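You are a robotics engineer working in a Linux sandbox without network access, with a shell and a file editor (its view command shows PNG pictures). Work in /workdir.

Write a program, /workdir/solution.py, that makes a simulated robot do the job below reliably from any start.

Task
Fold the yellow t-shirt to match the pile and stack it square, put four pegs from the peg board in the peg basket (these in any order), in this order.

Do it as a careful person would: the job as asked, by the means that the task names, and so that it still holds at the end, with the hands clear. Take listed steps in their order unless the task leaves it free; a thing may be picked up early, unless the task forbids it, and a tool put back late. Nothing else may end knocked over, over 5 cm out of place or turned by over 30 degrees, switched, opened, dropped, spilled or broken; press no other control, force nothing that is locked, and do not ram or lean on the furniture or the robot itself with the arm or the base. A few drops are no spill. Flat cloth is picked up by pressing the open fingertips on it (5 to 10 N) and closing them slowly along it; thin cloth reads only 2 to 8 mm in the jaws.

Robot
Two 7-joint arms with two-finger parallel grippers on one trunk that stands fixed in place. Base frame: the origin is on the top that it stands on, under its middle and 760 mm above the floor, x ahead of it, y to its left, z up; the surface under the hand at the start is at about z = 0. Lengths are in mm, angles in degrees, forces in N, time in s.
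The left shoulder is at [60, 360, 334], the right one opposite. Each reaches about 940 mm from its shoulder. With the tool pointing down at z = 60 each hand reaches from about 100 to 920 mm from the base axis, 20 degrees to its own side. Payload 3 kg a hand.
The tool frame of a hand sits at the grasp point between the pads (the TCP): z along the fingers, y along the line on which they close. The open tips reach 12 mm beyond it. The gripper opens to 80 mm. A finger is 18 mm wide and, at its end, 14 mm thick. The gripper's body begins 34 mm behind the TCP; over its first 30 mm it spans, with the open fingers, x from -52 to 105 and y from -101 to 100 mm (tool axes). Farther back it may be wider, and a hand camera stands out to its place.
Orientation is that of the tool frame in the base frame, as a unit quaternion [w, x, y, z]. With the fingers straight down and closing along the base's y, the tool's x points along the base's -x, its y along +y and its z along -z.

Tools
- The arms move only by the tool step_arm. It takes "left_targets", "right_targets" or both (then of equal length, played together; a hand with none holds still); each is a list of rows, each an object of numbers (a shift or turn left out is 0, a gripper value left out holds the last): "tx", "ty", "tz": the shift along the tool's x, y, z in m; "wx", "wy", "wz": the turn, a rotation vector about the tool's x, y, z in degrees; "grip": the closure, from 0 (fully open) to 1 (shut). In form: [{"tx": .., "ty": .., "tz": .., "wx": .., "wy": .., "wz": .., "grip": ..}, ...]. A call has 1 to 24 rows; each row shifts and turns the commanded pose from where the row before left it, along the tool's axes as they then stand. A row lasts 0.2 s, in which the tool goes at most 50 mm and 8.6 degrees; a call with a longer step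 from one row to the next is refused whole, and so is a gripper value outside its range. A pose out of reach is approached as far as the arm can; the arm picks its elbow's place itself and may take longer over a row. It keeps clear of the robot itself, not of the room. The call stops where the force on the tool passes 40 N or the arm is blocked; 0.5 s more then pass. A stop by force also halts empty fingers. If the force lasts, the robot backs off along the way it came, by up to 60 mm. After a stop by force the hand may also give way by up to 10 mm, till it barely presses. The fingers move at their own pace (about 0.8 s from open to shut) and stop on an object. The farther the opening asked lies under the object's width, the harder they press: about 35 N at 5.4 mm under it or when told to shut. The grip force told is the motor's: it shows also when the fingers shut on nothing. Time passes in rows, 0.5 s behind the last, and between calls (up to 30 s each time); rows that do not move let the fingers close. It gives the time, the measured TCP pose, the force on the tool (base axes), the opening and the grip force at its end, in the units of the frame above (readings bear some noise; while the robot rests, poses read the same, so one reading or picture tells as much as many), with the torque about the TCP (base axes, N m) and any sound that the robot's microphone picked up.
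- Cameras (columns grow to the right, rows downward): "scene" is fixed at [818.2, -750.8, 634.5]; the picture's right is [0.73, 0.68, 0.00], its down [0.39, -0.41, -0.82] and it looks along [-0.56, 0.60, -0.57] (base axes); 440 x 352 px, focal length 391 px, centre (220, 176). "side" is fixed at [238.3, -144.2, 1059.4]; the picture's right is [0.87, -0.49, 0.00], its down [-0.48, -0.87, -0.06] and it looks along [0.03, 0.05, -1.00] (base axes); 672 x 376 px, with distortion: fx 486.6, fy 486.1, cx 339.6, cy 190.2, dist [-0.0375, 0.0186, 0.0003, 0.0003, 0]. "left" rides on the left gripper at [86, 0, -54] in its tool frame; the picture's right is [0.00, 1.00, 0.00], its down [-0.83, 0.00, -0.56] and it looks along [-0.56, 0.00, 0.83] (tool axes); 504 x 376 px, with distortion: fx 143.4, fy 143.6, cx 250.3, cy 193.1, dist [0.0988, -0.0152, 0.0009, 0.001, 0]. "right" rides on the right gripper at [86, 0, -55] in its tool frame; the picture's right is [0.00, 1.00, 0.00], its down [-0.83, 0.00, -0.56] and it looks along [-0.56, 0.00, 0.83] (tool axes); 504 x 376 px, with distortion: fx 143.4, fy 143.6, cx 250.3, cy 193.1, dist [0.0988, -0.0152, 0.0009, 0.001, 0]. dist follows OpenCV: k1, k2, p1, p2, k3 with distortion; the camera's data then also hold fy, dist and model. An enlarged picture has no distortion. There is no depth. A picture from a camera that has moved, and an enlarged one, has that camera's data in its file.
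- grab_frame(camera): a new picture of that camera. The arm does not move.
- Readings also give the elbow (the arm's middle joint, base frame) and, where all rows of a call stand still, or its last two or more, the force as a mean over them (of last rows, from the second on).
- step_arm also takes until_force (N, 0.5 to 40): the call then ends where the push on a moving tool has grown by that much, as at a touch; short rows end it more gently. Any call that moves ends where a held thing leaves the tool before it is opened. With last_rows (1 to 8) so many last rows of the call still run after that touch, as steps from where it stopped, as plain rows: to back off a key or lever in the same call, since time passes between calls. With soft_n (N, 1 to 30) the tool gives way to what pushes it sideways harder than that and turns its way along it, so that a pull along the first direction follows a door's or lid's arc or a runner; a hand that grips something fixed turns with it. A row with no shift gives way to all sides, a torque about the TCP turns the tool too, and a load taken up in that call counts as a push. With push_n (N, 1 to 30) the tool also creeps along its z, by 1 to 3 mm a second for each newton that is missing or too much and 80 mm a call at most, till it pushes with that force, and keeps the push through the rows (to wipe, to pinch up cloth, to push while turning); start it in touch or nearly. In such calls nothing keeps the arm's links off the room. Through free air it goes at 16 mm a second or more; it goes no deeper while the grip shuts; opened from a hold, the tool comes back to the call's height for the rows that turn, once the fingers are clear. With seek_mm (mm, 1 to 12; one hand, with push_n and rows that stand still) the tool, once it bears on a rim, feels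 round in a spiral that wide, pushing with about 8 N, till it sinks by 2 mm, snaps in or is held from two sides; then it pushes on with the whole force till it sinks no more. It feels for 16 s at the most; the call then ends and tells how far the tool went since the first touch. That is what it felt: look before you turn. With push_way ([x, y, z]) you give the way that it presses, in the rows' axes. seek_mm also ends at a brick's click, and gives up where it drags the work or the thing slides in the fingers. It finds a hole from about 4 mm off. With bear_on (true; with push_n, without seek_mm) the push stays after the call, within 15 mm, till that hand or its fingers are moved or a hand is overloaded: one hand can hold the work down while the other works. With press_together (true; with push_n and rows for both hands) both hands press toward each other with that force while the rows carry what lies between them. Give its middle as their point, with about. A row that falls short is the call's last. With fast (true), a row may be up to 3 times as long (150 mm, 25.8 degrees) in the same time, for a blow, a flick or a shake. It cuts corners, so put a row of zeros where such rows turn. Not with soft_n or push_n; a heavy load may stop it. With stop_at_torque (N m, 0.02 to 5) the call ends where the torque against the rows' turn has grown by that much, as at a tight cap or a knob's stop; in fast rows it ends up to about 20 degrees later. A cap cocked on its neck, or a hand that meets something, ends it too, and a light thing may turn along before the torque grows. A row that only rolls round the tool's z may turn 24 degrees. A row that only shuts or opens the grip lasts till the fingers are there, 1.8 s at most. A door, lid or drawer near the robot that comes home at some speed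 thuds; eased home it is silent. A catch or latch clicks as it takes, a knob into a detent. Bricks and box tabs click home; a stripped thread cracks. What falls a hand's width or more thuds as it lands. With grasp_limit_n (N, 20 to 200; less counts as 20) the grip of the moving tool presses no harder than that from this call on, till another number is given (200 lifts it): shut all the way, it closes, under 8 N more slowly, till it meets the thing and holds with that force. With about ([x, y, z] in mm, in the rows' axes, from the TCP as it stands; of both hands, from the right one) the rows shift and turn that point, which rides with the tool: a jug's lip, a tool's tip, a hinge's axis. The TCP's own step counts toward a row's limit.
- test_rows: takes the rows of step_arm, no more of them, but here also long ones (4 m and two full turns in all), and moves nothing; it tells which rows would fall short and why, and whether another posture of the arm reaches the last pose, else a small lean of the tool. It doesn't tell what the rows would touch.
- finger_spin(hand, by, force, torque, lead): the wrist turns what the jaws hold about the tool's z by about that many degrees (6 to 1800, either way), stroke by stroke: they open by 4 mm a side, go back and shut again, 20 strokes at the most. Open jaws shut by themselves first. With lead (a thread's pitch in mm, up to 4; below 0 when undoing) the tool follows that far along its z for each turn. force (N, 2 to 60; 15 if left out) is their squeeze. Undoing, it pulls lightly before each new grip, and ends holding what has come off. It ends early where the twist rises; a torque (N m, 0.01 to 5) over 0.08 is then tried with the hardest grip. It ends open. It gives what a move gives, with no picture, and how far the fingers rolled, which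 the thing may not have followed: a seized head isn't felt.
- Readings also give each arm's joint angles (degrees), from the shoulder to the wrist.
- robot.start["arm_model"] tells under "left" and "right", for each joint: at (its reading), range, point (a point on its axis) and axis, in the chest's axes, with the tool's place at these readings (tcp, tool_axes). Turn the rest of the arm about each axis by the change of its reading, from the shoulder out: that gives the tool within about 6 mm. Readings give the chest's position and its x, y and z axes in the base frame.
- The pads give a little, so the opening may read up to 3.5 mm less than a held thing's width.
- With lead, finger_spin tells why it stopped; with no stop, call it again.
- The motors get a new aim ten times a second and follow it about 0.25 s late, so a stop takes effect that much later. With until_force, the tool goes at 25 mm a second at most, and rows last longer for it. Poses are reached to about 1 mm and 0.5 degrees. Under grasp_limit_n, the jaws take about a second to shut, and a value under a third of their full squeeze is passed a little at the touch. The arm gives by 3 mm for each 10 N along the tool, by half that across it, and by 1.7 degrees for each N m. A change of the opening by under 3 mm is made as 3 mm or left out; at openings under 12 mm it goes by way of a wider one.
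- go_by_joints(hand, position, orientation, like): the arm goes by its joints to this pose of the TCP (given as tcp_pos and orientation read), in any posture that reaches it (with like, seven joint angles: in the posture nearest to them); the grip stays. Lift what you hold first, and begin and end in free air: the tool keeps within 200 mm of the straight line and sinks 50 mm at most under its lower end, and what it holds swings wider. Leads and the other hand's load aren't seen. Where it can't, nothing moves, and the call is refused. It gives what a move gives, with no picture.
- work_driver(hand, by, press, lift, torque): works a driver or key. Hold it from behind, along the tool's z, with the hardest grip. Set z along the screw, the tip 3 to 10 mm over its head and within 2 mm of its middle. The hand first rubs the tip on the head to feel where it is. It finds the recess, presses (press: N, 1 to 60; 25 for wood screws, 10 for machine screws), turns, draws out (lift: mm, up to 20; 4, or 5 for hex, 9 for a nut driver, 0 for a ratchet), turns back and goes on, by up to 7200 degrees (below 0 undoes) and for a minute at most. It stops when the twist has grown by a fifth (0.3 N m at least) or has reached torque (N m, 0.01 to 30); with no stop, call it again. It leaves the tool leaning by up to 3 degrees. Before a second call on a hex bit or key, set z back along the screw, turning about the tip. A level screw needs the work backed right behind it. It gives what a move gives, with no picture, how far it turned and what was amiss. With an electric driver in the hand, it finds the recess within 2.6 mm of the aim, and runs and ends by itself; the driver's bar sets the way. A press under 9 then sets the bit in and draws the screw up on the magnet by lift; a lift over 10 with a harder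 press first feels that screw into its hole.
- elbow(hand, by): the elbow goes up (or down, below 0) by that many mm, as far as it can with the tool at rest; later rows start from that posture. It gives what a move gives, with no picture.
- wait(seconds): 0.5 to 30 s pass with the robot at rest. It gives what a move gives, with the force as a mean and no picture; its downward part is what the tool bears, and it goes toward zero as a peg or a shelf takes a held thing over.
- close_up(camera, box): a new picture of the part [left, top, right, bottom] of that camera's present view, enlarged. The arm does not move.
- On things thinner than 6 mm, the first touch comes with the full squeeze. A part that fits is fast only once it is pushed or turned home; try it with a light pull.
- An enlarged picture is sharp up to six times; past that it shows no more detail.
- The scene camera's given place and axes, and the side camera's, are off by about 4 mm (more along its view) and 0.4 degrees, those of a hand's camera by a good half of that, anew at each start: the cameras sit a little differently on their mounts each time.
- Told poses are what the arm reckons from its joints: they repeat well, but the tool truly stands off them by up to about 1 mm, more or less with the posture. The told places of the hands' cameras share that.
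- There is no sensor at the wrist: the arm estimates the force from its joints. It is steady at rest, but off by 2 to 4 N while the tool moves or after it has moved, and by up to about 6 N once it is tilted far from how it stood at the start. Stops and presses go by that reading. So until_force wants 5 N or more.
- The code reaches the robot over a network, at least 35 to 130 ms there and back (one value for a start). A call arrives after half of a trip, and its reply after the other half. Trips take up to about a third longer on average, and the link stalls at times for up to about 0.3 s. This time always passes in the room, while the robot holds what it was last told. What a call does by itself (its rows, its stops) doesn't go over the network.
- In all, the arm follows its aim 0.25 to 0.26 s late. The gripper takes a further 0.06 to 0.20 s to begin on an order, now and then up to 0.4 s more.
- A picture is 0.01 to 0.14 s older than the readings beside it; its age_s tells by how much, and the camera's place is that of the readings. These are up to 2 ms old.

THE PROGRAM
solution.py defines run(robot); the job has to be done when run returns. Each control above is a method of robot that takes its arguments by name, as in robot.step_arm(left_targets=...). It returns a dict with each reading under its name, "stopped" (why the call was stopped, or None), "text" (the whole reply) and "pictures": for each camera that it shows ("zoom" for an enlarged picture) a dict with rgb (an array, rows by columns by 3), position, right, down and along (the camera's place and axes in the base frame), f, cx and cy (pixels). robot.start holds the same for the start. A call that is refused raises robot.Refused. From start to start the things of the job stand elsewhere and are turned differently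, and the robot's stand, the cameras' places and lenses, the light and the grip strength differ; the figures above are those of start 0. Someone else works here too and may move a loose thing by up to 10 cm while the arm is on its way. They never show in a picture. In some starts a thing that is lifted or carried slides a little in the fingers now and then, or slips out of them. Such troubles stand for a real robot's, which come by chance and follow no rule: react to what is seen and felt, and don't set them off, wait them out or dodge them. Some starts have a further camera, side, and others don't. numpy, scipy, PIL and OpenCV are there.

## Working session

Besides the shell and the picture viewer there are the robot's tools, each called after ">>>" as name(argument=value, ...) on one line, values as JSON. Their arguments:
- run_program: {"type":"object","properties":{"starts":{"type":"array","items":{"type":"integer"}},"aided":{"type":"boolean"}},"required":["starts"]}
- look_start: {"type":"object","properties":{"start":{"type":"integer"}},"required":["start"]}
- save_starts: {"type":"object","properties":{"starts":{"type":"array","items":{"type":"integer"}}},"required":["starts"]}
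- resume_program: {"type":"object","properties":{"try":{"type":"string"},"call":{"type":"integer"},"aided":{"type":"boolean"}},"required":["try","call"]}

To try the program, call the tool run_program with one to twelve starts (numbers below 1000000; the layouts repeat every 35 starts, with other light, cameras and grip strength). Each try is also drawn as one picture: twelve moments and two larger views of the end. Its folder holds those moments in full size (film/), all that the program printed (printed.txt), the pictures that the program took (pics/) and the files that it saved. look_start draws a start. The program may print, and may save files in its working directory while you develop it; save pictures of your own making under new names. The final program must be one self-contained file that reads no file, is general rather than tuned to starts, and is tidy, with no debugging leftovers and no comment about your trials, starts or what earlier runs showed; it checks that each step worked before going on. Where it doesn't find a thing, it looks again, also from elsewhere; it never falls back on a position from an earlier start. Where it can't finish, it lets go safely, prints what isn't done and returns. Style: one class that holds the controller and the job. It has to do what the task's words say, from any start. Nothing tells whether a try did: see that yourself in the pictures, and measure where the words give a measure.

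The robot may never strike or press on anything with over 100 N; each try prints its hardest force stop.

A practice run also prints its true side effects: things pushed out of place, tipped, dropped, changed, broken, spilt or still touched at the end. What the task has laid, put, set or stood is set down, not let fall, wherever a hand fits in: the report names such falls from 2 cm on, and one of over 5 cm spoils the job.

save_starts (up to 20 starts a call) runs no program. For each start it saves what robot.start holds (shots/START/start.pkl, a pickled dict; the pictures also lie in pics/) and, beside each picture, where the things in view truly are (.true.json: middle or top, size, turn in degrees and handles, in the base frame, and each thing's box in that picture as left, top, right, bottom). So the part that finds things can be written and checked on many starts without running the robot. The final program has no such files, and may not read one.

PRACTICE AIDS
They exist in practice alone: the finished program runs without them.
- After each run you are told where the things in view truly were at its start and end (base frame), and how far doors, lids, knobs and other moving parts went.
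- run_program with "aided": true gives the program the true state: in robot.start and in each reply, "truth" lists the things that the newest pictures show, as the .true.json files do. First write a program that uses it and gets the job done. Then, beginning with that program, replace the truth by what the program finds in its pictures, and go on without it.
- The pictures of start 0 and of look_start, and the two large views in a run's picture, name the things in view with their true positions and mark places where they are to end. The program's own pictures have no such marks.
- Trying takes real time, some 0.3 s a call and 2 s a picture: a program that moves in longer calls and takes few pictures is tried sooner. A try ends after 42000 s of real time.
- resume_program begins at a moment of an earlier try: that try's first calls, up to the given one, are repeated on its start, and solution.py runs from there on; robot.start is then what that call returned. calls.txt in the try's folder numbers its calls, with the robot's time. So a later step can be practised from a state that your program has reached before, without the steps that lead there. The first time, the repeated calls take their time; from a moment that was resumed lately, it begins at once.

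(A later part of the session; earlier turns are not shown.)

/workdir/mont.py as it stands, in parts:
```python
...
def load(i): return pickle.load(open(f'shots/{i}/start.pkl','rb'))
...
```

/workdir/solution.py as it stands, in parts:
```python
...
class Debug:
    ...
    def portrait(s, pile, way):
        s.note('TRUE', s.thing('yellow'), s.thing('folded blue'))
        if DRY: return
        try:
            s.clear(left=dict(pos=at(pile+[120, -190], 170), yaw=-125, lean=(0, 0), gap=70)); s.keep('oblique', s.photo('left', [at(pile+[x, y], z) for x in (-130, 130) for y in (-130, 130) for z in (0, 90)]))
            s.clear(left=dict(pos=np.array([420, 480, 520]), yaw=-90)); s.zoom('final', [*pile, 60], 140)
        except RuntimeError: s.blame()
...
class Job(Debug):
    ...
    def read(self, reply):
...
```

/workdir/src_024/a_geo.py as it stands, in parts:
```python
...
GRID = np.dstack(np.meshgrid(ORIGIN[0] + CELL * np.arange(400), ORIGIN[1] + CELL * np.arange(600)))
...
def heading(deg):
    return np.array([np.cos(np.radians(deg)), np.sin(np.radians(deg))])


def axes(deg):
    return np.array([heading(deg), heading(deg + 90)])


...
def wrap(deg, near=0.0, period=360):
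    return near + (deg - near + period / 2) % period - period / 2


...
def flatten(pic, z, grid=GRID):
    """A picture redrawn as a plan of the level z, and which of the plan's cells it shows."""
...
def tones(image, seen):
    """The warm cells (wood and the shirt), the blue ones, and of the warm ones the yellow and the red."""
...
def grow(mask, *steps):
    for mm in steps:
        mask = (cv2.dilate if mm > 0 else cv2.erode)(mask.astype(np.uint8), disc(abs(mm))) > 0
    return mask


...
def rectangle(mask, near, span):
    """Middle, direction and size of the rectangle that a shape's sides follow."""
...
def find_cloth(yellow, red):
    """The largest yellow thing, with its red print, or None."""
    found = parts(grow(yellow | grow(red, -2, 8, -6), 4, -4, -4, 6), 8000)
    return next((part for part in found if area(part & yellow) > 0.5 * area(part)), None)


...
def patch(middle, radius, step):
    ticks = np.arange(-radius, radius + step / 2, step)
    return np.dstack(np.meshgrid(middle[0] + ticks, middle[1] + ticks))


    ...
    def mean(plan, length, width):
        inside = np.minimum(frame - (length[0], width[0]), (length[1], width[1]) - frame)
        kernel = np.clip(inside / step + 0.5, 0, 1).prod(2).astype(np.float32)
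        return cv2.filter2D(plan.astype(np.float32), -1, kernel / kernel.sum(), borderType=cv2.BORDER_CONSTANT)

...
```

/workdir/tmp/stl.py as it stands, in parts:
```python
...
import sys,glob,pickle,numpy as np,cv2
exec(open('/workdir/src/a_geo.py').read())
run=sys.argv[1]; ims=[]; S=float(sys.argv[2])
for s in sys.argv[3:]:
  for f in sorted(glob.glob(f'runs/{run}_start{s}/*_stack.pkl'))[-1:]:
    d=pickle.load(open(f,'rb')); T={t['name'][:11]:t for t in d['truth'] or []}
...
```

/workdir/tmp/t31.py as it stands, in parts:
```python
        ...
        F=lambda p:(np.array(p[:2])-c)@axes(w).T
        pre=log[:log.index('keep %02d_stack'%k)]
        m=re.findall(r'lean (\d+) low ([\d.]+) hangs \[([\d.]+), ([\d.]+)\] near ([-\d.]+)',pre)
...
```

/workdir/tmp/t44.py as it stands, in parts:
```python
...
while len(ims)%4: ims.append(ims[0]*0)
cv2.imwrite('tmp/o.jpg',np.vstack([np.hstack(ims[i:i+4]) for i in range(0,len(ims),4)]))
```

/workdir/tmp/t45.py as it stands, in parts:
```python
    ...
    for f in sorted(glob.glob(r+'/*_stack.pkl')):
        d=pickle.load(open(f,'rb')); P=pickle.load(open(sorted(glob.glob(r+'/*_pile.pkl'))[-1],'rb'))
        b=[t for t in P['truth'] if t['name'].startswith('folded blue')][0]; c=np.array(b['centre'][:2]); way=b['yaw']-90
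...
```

```bash
cd /workdir; ls dev; cat dev/v22.py; for s in 44 46 50 61 41; do echo == $s; grep -E 'smooth_down|RESULT|    stack ' runs/024_start$s/log.txt | tail -6 | cut -c1-200; done; ls runs | cut -c1-3 | uniq -c | tail -8
```

```text
core.py
core_old.py
dbg.py
e1.py
e2.py
e3.py
e4.py
e5.py
e6.py
e7.py
e8.py
fake.py
hooks.py
key.py
kin.py
lib0.py
tv.py
v13.py
v14.py
v15.py
v16.py
v17.py
v18.py
v19.py
v20.py
v21.py
v22.py
v23.py
v24.py
v_pegs.py
view.py
def variant(st): return dict(st=st or 0)
def test(j,hand,spot,kind,tag):
    yaw=wrap(angle(spot-SHOULDER[hand]),-SIDE[hand]*90); gap=30
    lean=reachable(hand,at(spot,22),-20*heading(yaw),heading(yaw))
    P=lambda z,**m: {hand:dict(pos=at(spot,z),yaw=yaw,lean=lean,**m)}
    if j.tcp(hand)[2]>130 or abs(j.reading[hand+'_joint angles'][2])>75:
        j.travel({hand:dict(pos=j.above(hand,spot),yaw=yaw,lean=lean,gap=gap)})
        j.go(dict(P(48),speed=250),dict(P(22),speed=80))
    else: j.go(dict(P(48,gap=gap),speed=250),dict(P(22),speed=80))
    row=lambda g,up=0: (j.pose[hand][0]+(0,0,up),j.pose[hand][1],g)
    why=None; F=[]
    try:
        if kind=='A': j.play({hand:[row(g) for g in 4*[gap]+[0]]},push_n=7)
        if kind=='B':
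            j.play({hand:[row(g) for g in 4*[gap]+[13]]},push_n=7); F.append(j.reading[hand+'_ft_force'][2])
            j.play({hand:[row(None,3),row(0,3)]})
        if kind=='C':
            j.play({hand:[row(g) for g in 4*[gap]]},push_n=7); F.append(j.reading[hand+'_ft_force'][2])
            j.play({hand:[row(None,1.5),row(0,1.5)]})
        if kind=='D':
            j.play({hand:[row(g) for g in 4*[gap]+[0]]},push_n=7,grasp_limit_n=20)
    except RuntimeError as e: why=str(e)[:110]
    F.append(j.reading[hand+'_ft_force'][2]); z=j.tcp(hand)[2]; w=j.opening(hand)
    j.go(dict(P(48),speed=130),**(dict(grasp_limit_n=200) if kind=='D' else {}))
    j.note('TEST',tag,kind,spot,'pitch %.0f z %.1f w %.1f -> %.1f'%(norm(lean),z,w,j.opening(hand)),'held',bool(j.holds(hand)),F,why)
    j.set_jaws([hand],gap)
def main(j):
    j.survey(); cloth=j.look(); st=CHOICE['st']
    for hand,spot in ('left',(180,195)),('right',(171,-154)):
        spot=np.array(spot,float)
        if sample(grow(cloth,30),spot)<.5 and sample(j.room,spot)>45:
            j.clear()
            for k in range(3):
                try: test(j,hand,spot+(4*k,0),'A','bare')
                except RuntimeError: j.blame()
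    hand='right' if sample(j.room,np.array([190.,-190]))>70 and st%2 else 'left'; s=SIDE[hand]; n=0
    for rnd in range(4):
        if time.time()-j.t0>2100: break
        try:
            if rnd%2==0:
                ring=np.array([inward(cloth,p,17) for p in outline(cloth)[::3]]); ring=ring[j.usable(ring)]
                spot=ring[norm(ring-(200,s*(100 if rnd else 200)),axis=1).argmin()]
                j.clear(); j.pinch({hand:(spot,-s*60)},36)
                j.go({hand:dict(pos=at(spot+(20,0),90)),'speed':200},{hand:dict(pos=at((160+25*rnd,s*(200+10*rnd)),35),yaw=-s*60),'speed':250}); j.set_jaws([hand],30)
            cloth=j.look(); j.keep('test')
            pts=GRID[grow(cloth,-6)]; r=norm(pts-SHOULDER[hand],axis=1); pts=pts[(r>205)&(r<310)&(pts[:,0]>140)&(sample(j.room,pts)>55)]
            if not len(pts): continue
            S=[pts[norm(pts-SHOULDER[hand],axis=1).argmin()]]
            for _ in range(5): S.append(pts[np.min([norm(pts-q,axis=1) for q in S],0).argmax()])
            j.clear()
            for spot in S:
                if time.time()-j.t0>2400: break
                test(j,hand,spot,'ABCD'[(n+st)%4],'cloth'); n+=1
        except RuntimeError: j.blame(); j.set_jaws(HANDS,30)
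    j.clear()
== 44
[5884|342.1] smooth_down 12 L 447 352 170 (0 -1 0) F 0 -0 1 w79.8 g0 j-12/-39
    stack [-0.3, 4.7] 4.0 [227.4, 191.9] edges 16.3 out [12.1, 10.9] red 2784.0 12.9
    RESULT -4.1
== 46
[5240|260.3] smooth_down 12 L 503 343 170 (-0 0 -0) F 2 0 -1 w80.0 g0 j-2/-54
    stack [2.3, 4.2] -3.5 [216.1, 197.7] edges 17.5 out [14.6, 10.9] red 2876.0 8.8
    RESULT -3.4
[7307|543.5] smooth_down 12 L 504 342 170 (-1 -1 -0) F 2 0 -2 w79.9 g0 j-2/-55
    stack [10.5, -7.7] 0.5 [211.1, 181.3] edges 17.8 out [10.7, 8.6] red 2964.0 12.8
    RESULT -6.4
== 50
[4044|178.7] smooth_down 12 L 550 296 170 (-0 -1 0) F -2 -1 -0 w80.0 g0 j8/-48
    stack [-4.1, -6.2] 5.5 [216.7, 175.1] edges 21.4 out [6.9, 4.3] red 3116.0 5.9
    RESULT -3.6
[6897|478.9] smooth_down 12 L 550 296 170 (-0 0 -0) F -0 -0 -1 w79.6 g0 j8/-43
    stack [3.2, -0.1] -0.5 [229.6, 184.9] edges 6.8 out [10.6, 9.4] red 2740.0 0.43
    RESULT -5.6
== 61
[5114|253.3] smooth_down 12 L 514 344 171 (0 -0 -1) F 1 -1 -2 w80.0 g0 j0/1
    stack [-5.2, 3.2] -3.5 [222.8, 178.7] edges 12.8 out [10.6, 9.5] red 2716.0 11.2
    RESULT -5.5
== 41
[4065|197.1] smooth_down 12 L 556 362 170 (-1 1 -0) F -1 0 0 w80.0 g0 j8/-43
    stack [7.4, 0.0] 1.0 [232.2, 178.1] edges 13.1 out [7.2, 8.8] red 2916.0 0.07
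    RESULT -6.2
     12 017
     12 018
     12 019
     12 020
     12 021
     12 022
     12 023
     12 024
```

```bash
cd /workdir; cat > tmp/t60.py <<'E'
import sys,glob,pickle,numpy as np,cv2
ims=[]
for s in sys.argv[2:]:
    f=sorted(glob.glob(f'runs/{sys.argv[1]}_start{s}/*_oblique.jpg'))[-1]
    im=cv2.imread(f); print(im.shape); h,w=im.shape[:2]; k=min(750/w,560/h); im=cv2.resize(im,None,fx=k,fy=k,interpolation=cv2.INTER_CUBIC)
    o=np.zeros((560,750,3),np.uint8); o[:im.shape[0],:im.shape[1]]=im; cv2.putText(o,s,(5,18),0,.6,(0,255,0),2); ims.append(o)
cv2.imwrite('tmp/o.jpg',np.vstack([np.hstack(ims[i:i+2]) for i in range(0,len(ims),2)]))
E
python3 tmp/t60.py 024 44 46 50 61
```

```text
(376, 504, 3)
(376, 504, 3)
(376, 504, 3)
(376, 504, 3)
```

View /workdir/tmp/o.jpg

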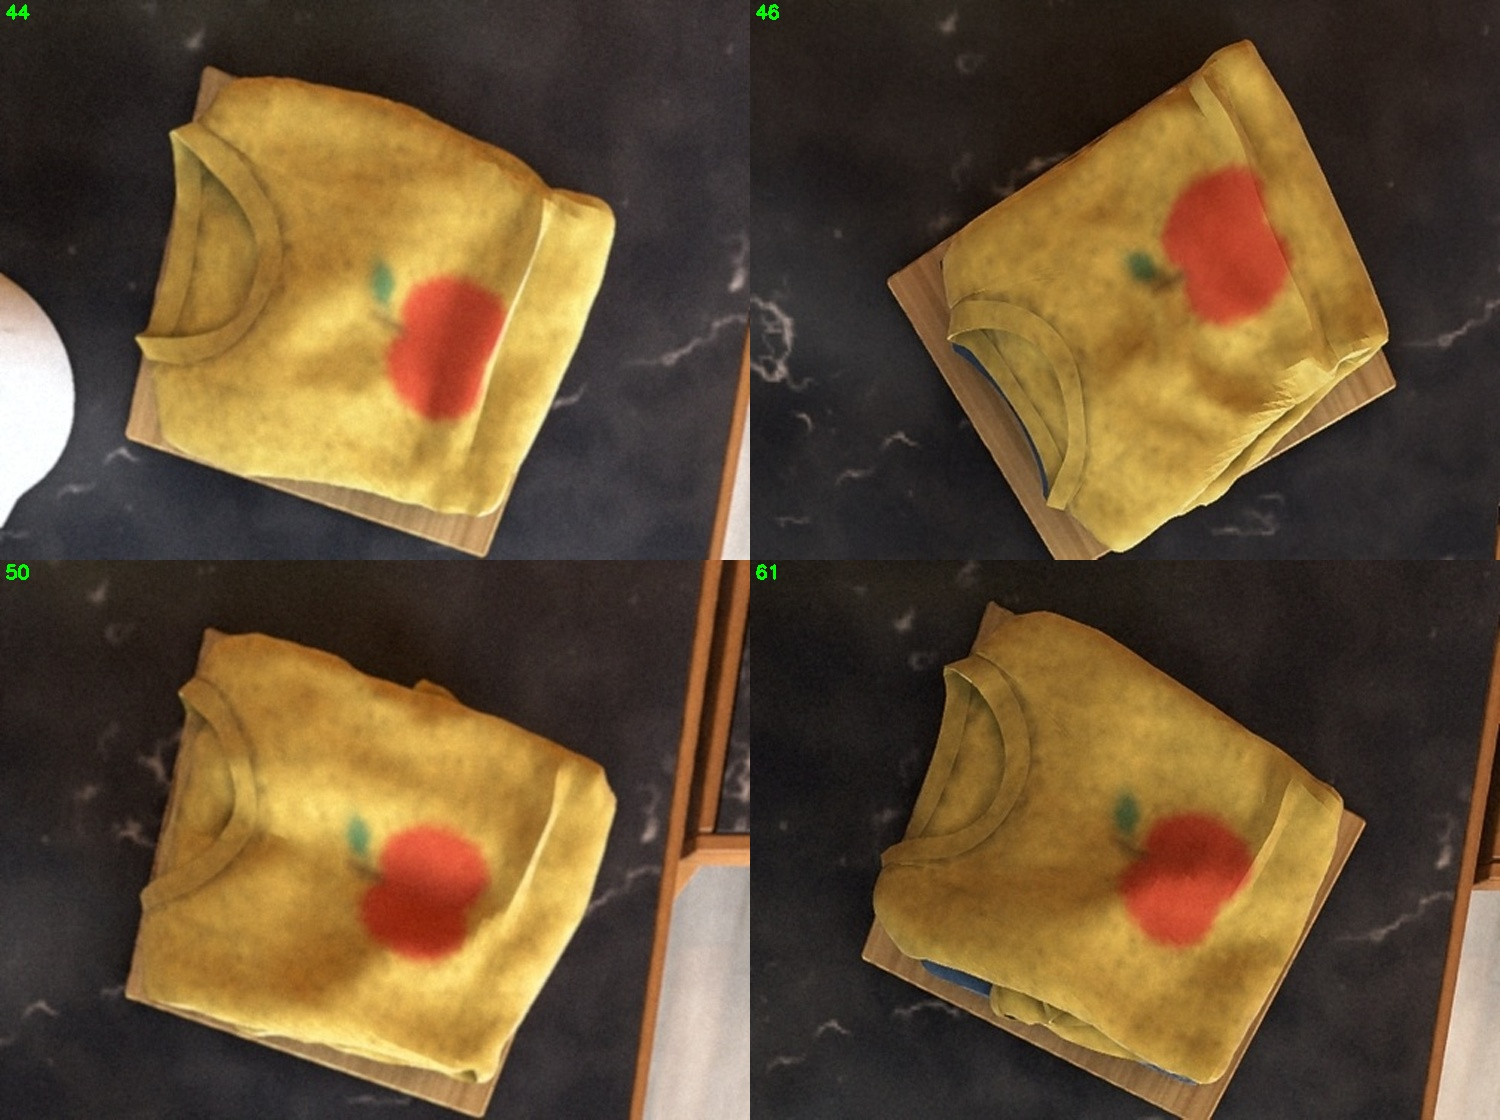

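```bash
cd /workdir; cat dev/v21.py; cat dev/v20.py; cat dev/v19.py; ls runs/021_start5 | tr '\n' ' '; ls tmp | tr '\n' ' '
```

```text
def variant(st):
    return dict(margins=(None,),looks=11,size=36,out=30,zs=[(100,88),(94,82),(88,76)][(st or 0)%3])
def main(j):
    f=j.find_pile; P=[]
    j.find_pile=lambda: P.append(f()) or P[-1]
    def portrait(pile,way):
        j.note('TRUE', j.thing('yellow'))
        if not DRY: j.keep('oblique', j.photo('left', [at(pile+[x, y], z) for x in (-130, 130) for y in (-130, 130) for z in (0, 90)]))
    j.portrait=portrait
    try:
        r=j.fold_shirt(); j.note('RESULT', r)
        for z in CHOICE['zs']:
            if P and time.time()-j.t0<6000:
                j.smooth_down(*P[-1],z); j.note('RESULT2',z,j.stack_faults(*P[-1]))
    except RuntimeError: j.blame()
    if time.time()-j.t0<5200: print('pegs',j.basket_pegs())
    j.clear()
def variant(st):
    return dict(attempts=1,looks=13,size=36,out=30)
def pat(j,pile,way):
    def over(ahead,z,**k): return dict({h: dict(pos=at(pile+(ahead,SIDE[h]*62)@axes(way),z),yaw=way-SIDE[h]*90,gap=30) for h in HANDS},**k)
    j.clear()
    j.travel(over(150,200)); j.go(over(75,140,speed=200),over(75,100,speed=100))
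    j.play({h:[(*j.pose[h],30)]*16 for h in HANDS},push_n=8)
    j.go(j.shifted(HANDS,(0,0,70),100),over(150,250,speed=300))
    j.portrait=lambda *a: j.note('TRUE2', j.thing('yellow'))
    j.note('RESULT2',j.stack_faults(pile,way))
def main(j):
    f=j.find_pile; P=[]
    j.find_pile=lambda: P.append(f()) or P[-1]
    try:
        r=j.fold_shirt(); j.note('RESULT', r)
        if P and time.time()-j.t0<4300: pat(j,*P[-1])
    except RuntimeError: j.blame()
    if time.time()-j.t0<4000: print('pegs',j.basket_pegs())
    j.clear()
def variant(st):
    return dict(attempts=2,looks=14,size=36,out=30)
def main(j):
    try:
        j.note('RESULT', j.fold_shirt())
    except RuntimeError: j.blame()
    if time.time()-j.t0<4500: print('pegs',j.basket_pegs())
    j.clear()
01_survey.jpg 01_survey.pkl 02_spread.jpg 02_spread.pkl 03_spread.jpg 03_spread.pkl 04_sleeves.jpg 04_sleeves.pkl 05_hem.jpg 05_hem.pkl 06_hem.jpg 06_hem.pkl 07_spread.jpg 07_spread.pkl 08_sleeves.jpg 08_sleeves.pkl 09_hem.jpg 09_hem.pkl 10_flip.jpg 10_flip.pkl 11_held.jpg 11_held.pkl 12_flip.jpg 12_flip.pkl 13_held.jpg 13_held.pkl 14_strip.jpg 14_strip.pkl 15_pile.jpg 15_pile.pkl 16_packet.jpg 16_packet.pkl 17_hang.jpg 17_hang.pkl 18_halfl.jpg 18_halfl.pkl 19_halfr.jpg 19_halfr.pkl 20_stack.jpg 20_stack.pkl 21_stackr.jpg 21_stackr.pkl 22_oblique.jpg 22_oblique.pkl 23_stack.jpg 23_stack.pkl 24_stackr.jpg 24_stackr.pkl 25_oblique.jpg 25_oblique.pkl 26_stack.jpg 26_stack.pkl 27_stackr.jpg 27_stackr.pkl 28_oblique.jpg 28_oblique.pkl 29_pegs.jpg 29_pegs.pkl 30_close.jpg 30_close.pkl 31_recheck.jpg 31_recheck.pkl 32_pegs.jpg 32_pegs.pkl 33_close.jpg 33_close.pkl 34_recheck.jpg 34_recheck.pkl 35_pegs.jpg 35_pegs.pkl 36_pegs.jpg 36_pegs.pkl 37_pegs.jpg 37_pegs.pkl 38_close.jpg 38_close.pkl 39_close.jpg 39_close.pkl 40_recheck.jpg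 40_recheck.pkl 41_pegs.jpg 41_pegs.pkl 42_close.jpg 42_close.pkl 43_close.jpg 43_close.pkl 44_recheck.jpg 44_recheck.pkl 45_pegs.jpg 45_pegs.pkl calls.txt film.png joints.txt log.txt printed.txt solution.py a.png all.py b.png c.txt dry dry10.py dry11.py dry12.py dry5.py dry6.py dry8.py dry9.py ed20.py final.py hang.py heap.py hems.pkl k.py laid.pkl m_scene0.png m_scene1.png m_scene2.png m_side0.png m_side1.png m_side2.png mm.py o.jpg o.png o1.jpg o2.jpg o3.jpg p.txt pf.py pf2.py pf3.py pf4.py pg.py pg2.py pg3.py pg4.py pk.py st.py stl.py t1.py t10.py t11.py t12.py t14.py t15.py t16.py t17.py t18.py t19.py t2.py t20.py t21.py t22.py t23.py t24.py t25.py t3.py t30.py t31.py t32.py t33.py t34.py t35.py t36.py t37.py t38.pkl t38.py t39.py t4.py t40.py t41.py t42.py t43.py t44.py t45.py t46.py t47.pkl t47.py t48.py t49.py t5.py t50.py t51.py t52.py t53.pkl t53.py t54.py t55.py t6.py t60.py t7.py t8.py t9.py 
```

```bash
cd /workdir; cat > tmp/t61.py <<'E'
import sys,glob,pickle,numpy as np,cv2
exec(open('/workdir/src/a_geo.py').read())
cols=[]; S=0.72
for r in sorted(glob.glob('runs/021_start*'),key=lambda r:int(r.split('start')[1])%3):
    s=int(r.split('start')[1]); ims=[]
    for f in sorted(glob.glob(r+'/*_stack.pkl')):
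        d=pickle.load(open(f,'rb')); P=pickle.load(open(sorted(glob.glob(r+'/*_pile.pkl'))[-1],'rb'))
        b=[t for t in P['truth'] if t['name'].startswith('folded blue')][0]; c=np.array(b['centre'][:2]); w=wrap(b['yaw']-90,0,180)
        g=c+patch((0,0),160,1/S)@axes(w); im=np.ascontiguousarray(flatten(d['pic'],66,g)[0].astype(np.uint8)[:,:,::-1])
        px=lambda p:tuple(int(x) for x in (np.array(p)+160)*S)
        cv2.rectangle(im,px((-114.5,-94.5)),px((114.5,94.5)),(255,255,255),1)
        im=np.ascontiguousarray(im[::-1][20:-20]); cv2.putText(im,'%d %s'%(s,([0]+[(100,88),(94,82),(88,76)][s%3].__iter__().__class__.__call__ if 0 else (0,*[(100,88),(94,82),(88,76)][s%3]))[len(ims)]),(4,16),0,.5,(0,255,0),1); ims.append(im)
    if ims:
        while len(ims)<3: ims.append(ims[0]*0)
        cols.append(np.hstack(ims))
while len(cols)%2: cols.append(cols[0]*0)
cv2.imwrite('tmp/o.jpg',np.vstack([np.hstack(cols[i:i+2]) for i in range(0,len(cols),2)]))
E
python3 tmp/t61.py; grep -A8 'def smooth_down' runs/021_start5/solution.py; grep -H -E '    stack ' runs/021_start*/log.txt | cut -c1-130
```

```text
    def smooth_down(self, pile, way, z=94):
        """Strokes the stacked shirt toward its fold with the open fingertips, to lay the fold flat."""
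        def over(ahead, height, speed):
            return dict(left=dict(pos=at(pile + ahead * heading(way), height), yaw=way, gap=80), speed=speed)

        self.clear(left=over(25, 160, 0)['left'])
        self.go(over(25, z, 120), over(115, z - 4, 70), over(130, 170, 200))

    def stack_faults(self, pile, way):
runs/021_start0/log.txt:    stack [12.8, -4.5] 3.0 [219.9, 168.8] edges 19.5 out [8.7, 5.8] red 2712.0 1.07
runs/021_start0/log.txt:    stack [12.8, -4.1] 3.0 [220.1, 169.0] edges 19.3 out [8.6, 6.4] red 2740.0 0.96
runs/021_start0/log.txt:    stack [23.7, -3.4] 0.5 [209.1, 172.1] edges 31.8 out [9.3, 5.8] red 2996.0 3.4
runs/021_start1/log.txt:    stack [-1.3, -2.6] 4.0 [218.3, 176.4] edges 14.2 out [9.7, 11.6] red 2532.0 8.4
runs/021_start1/log.txt:    stack [8.0, -2.7] 2.5 [228.0, 176.8] edges 13.7 out [8.6, 12.3] red 3016.0 9.5
runs/021_start1/log.txt:    stack [36.9, -1.8] -2.0 [194.1, 178.4] edges 55.0 out [8.9, 11.6] red 3032.0 6.2
runs/021_start10/log.txt:    stack [-11.1, 0.3] -7.0 [208.6, 191.9] edges 31.2 out [10.1, 13.3] red 2264.0 6.9
runs/021_start10/log.txt:    stack [10.8, 0.9] -7.5 [213.1, 192.6] edges 29.8 out [11.6, 12.2] red 2908.0 8.8
runs/021_start18/log.txt:    stack [-4.0, 1.2] 0.5 [225.6, 187.7] edges 5.6 out [6.4, 10.8] red 2676.0 1.6
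runs/021_start18/log.txt:    stack [-1.77, 1.63] 0.0 [229.7, 187.1] edges 4.6 out [6.1, 10.8] red 2756.0 1.83
runs/021_start18/log.txt:    stack [6.0, 2.7] -0.5 [236.2, 185.4] edges 12.9 out [6.9, 14.9] red 2708.0 3.0
runs/021_start2/log.txt:    stack [1.4, 2.2] 3.5 [221.8, 187.5] edges 10.6 out [11.9, 11.4] red 2944.0 12.5
runs/021_start2/log.txt:    stack [16.9, 4.4] 1.5 [213.1, 189.3] edges 24.9 out [11.7, 8.7] red 3128.0 11.6
runs/021_start24/log.txt:    stack [-2.3, -0.5] 5.5 [225.3, 176.1] edges 15.7 out [8.5, 11.7] red 2940.0 6.0
runs/021_start24/log.txt:    stack [1.48, -0.14] 5.0 [232.3, 175.9] edges 14.7 out [10.8, 12.3] red 2992.0 6.3
runs/021_start24/log.txt:    stack [10.0, 1.8] 1.0 [237.1, 173.8] edges 18.0 out [9.0, 8.5] red 3000.0 6.1
runs/021_start25/log.txt:    stack [-3.9, 9.2] -4.0 [225.3, 185.4] edges 17.5 out [8.4, 9.1] red 2824.0 2.7
runs/021_start25/log.txt:    stack [-1.3, 8.9] -5.0 [229.8, 185.8] edges 19.4 out [9.9, 9.2] red 2912.0 3.8
runs/021_start25/log.txt:    stack [6.7, 7.7] -4.5 [234.9, 185.2] edges 19.1 out [6.8, 8.8] red 2740.0 6.2
runs/021_start31/log.txt:    stack [-4.6, -6.3] 3.0 [226.2, 179.8] edges 14.5 out [8.4, 7.4] red 3020.0 1.65
runs/021_start31/log.txt:    stack [-1.3, -6.8] 3.5 [233.0, 179.5] edges 16.3 out [7.6, 6.9] red 2996.0 2.0
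runs/021_start31/log.txt:    stack [7.0, -7.5] 3.0 [234.6, 179.3] edges 16.8 out [3.9, 7.5] red 3080.0 2.5
runs/021_start32/log.txt:    stack [-1.8, 2.5] 1.0 [224.9, 170.6] edges 11.2 out [7.6, 17.8] red 2980.0 2.7
runs/021_start32/log.txt:    stack [12.5, 0.9] 3.5 [232.9, 172.0] edges 22.0 out [8.5, 18.3] red 3176.0 4.2
runs/021_start33/log.txt:    stack [-4.3, -4.1] 1.5 [223.6, 182.6] edges 7.8 out [7.2, 6.3] red 2980.0 0.62
runs/021_start33/log.txt:    stack [2.5, -3.2] 2.0 [237.5, 181.6] edges 12.4 out [6.6, 7.7] red 2936.0 0.03
runs/021_start33/log.txt:    stack [12.7, -1.4] 0.5 [240.2, 184.0] edges 21.6 out [8.6, 8.4] red 2936.0 0.54
runs/021_start5/log.txt:    stack [1.79, 1.86] -3.5 [215.0, 171.6] edges 14.8 out [9.3, 8.2] red 2884.0 3.3
runs/021_start5/log.txt:    stack [27.1, 3.9] -3.5 [207.4, 169.5] edges 40.8 out [7.8, 10.9] red 2604.0 6.0
runs/021_start8/log.txt:    stack [-3.9, 4.6] 1.5 [224.1, 192.8] edges 11.9 out [10.2, 12.3] red 2908.0 6.7
runs/021_start8/log.txt:    stack [17.8, 11.4] -1.5 [215.8, 188.9] edges 24.4 out [10.2, 16.5] red 2900.0 5.1
```

View /workdir/tmp/o.jpg

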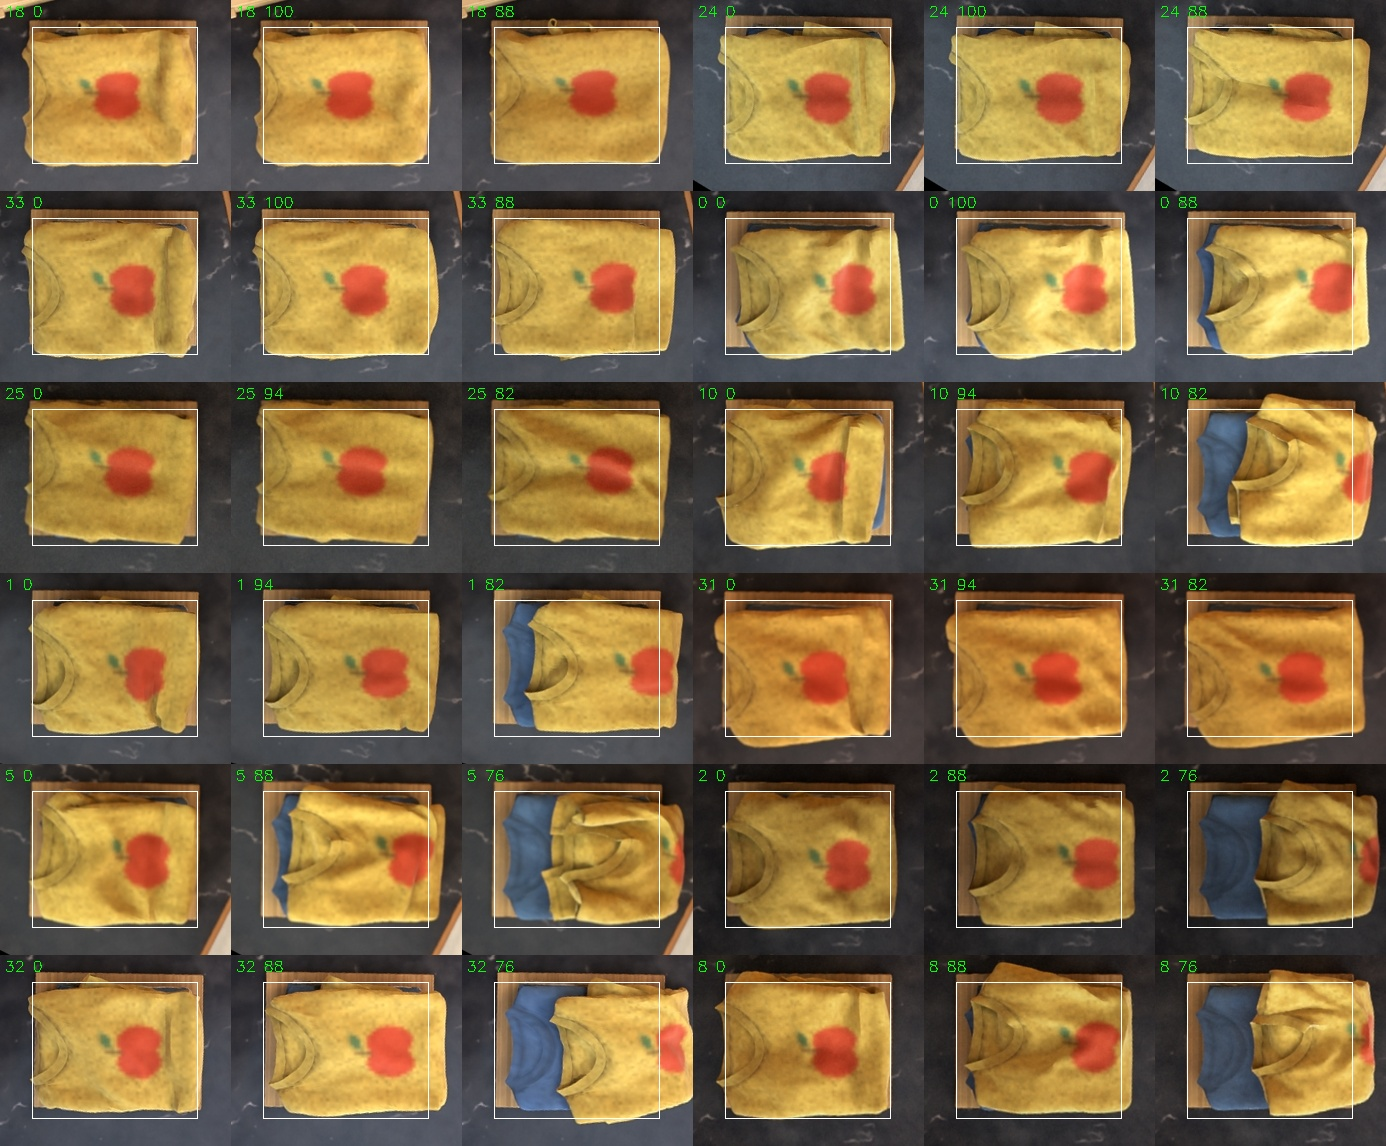

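```bash
cd /workdir; cat > tmp/t62.py <<'E'
import sys,glob,pickle,numpy as np,cv2
exec(open('/workdir/src/a_geo.py').read())
R=[]
for r in sorted(glob.glob('runs/02[014]_start*')):
    fs=sorted(glob.glob(r+'/*_stack.pkl'))
    if '021' in r: fs=fs[:2]
    if '020' in r: fs=fs[:1]
    for f in fs:
        k=int(f.split('/')[-1][:2]); fr=f.replace('%02d_stack'%k,'%02d_stackr'%(k+1))
        try: ds=[pickle.load(open(x,'rb')) for x in (f,fr)]
        except Exception as e: continue
        P=pickle.load(open(sorted(glob.glob(r+'/*_pile.pkl'))[-1],'rb'))
        b=[t for t in P['truth'] if t['name'].startswith('folded blue')][0]; c=np.array(b['centre'][:2]); w=wrap(b['yaw']-90,0,180)
        out=[]
        for d in ds:
            image,seen=flatten(d['pic'],68); _,blue,yellow,red=tones(image,seen)
            cloth=find_cloth(yellow,red)
            if cloth is None: out.append((0,0,0)); continue
            g=ndi.gaussian_gradient_magnitude(np.log(image[...,1]+4),1.0)
            leaf=grow(cloth,-6)&grow(red&cloth,30)&(image[...,1]>image[...,0])
            plain=grow(cloth,-14)&~grow(red&cloth,8)&~grow(leaf,10)&((GRID-c)@heading(w)>10)
            if not plain.any(): out.append((0,0,0)); continue
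            out.append(np.percentile(g[plain],[50,90,97]))
        out=np.array(out); score=(out[:,2]-out[:,0]).mean()
        g=c+patch((0,0),140,1/0.62)@axes(w); im=np.ascontiguousarray(flatten(ds[0]['pic'],66,g)[0].astype(np.uint8)[::-1,:,::-1][10:-10])
        cv2.putText(im,'%s/%s %.0f (%.0f)'%(r[6:8],r.split('start')[1],1000*score,1000*out[:,0].mean()),(2,11),0,.42,(0,255,0),1); R.append((score,im))
R.sort(key=lambda x:x[0]); ims=[x[1] for x in R]
while len(ims)%9: ims.append(ims[0]*0)
cv2.imwrite('tmp/o.jpg',np.vstack([np.hstack(ims[i:i+9]) for i in range(0,len(ims),9)]),[1,92])
E
python3 tmp/t62.py
```

```text
(no output)
```

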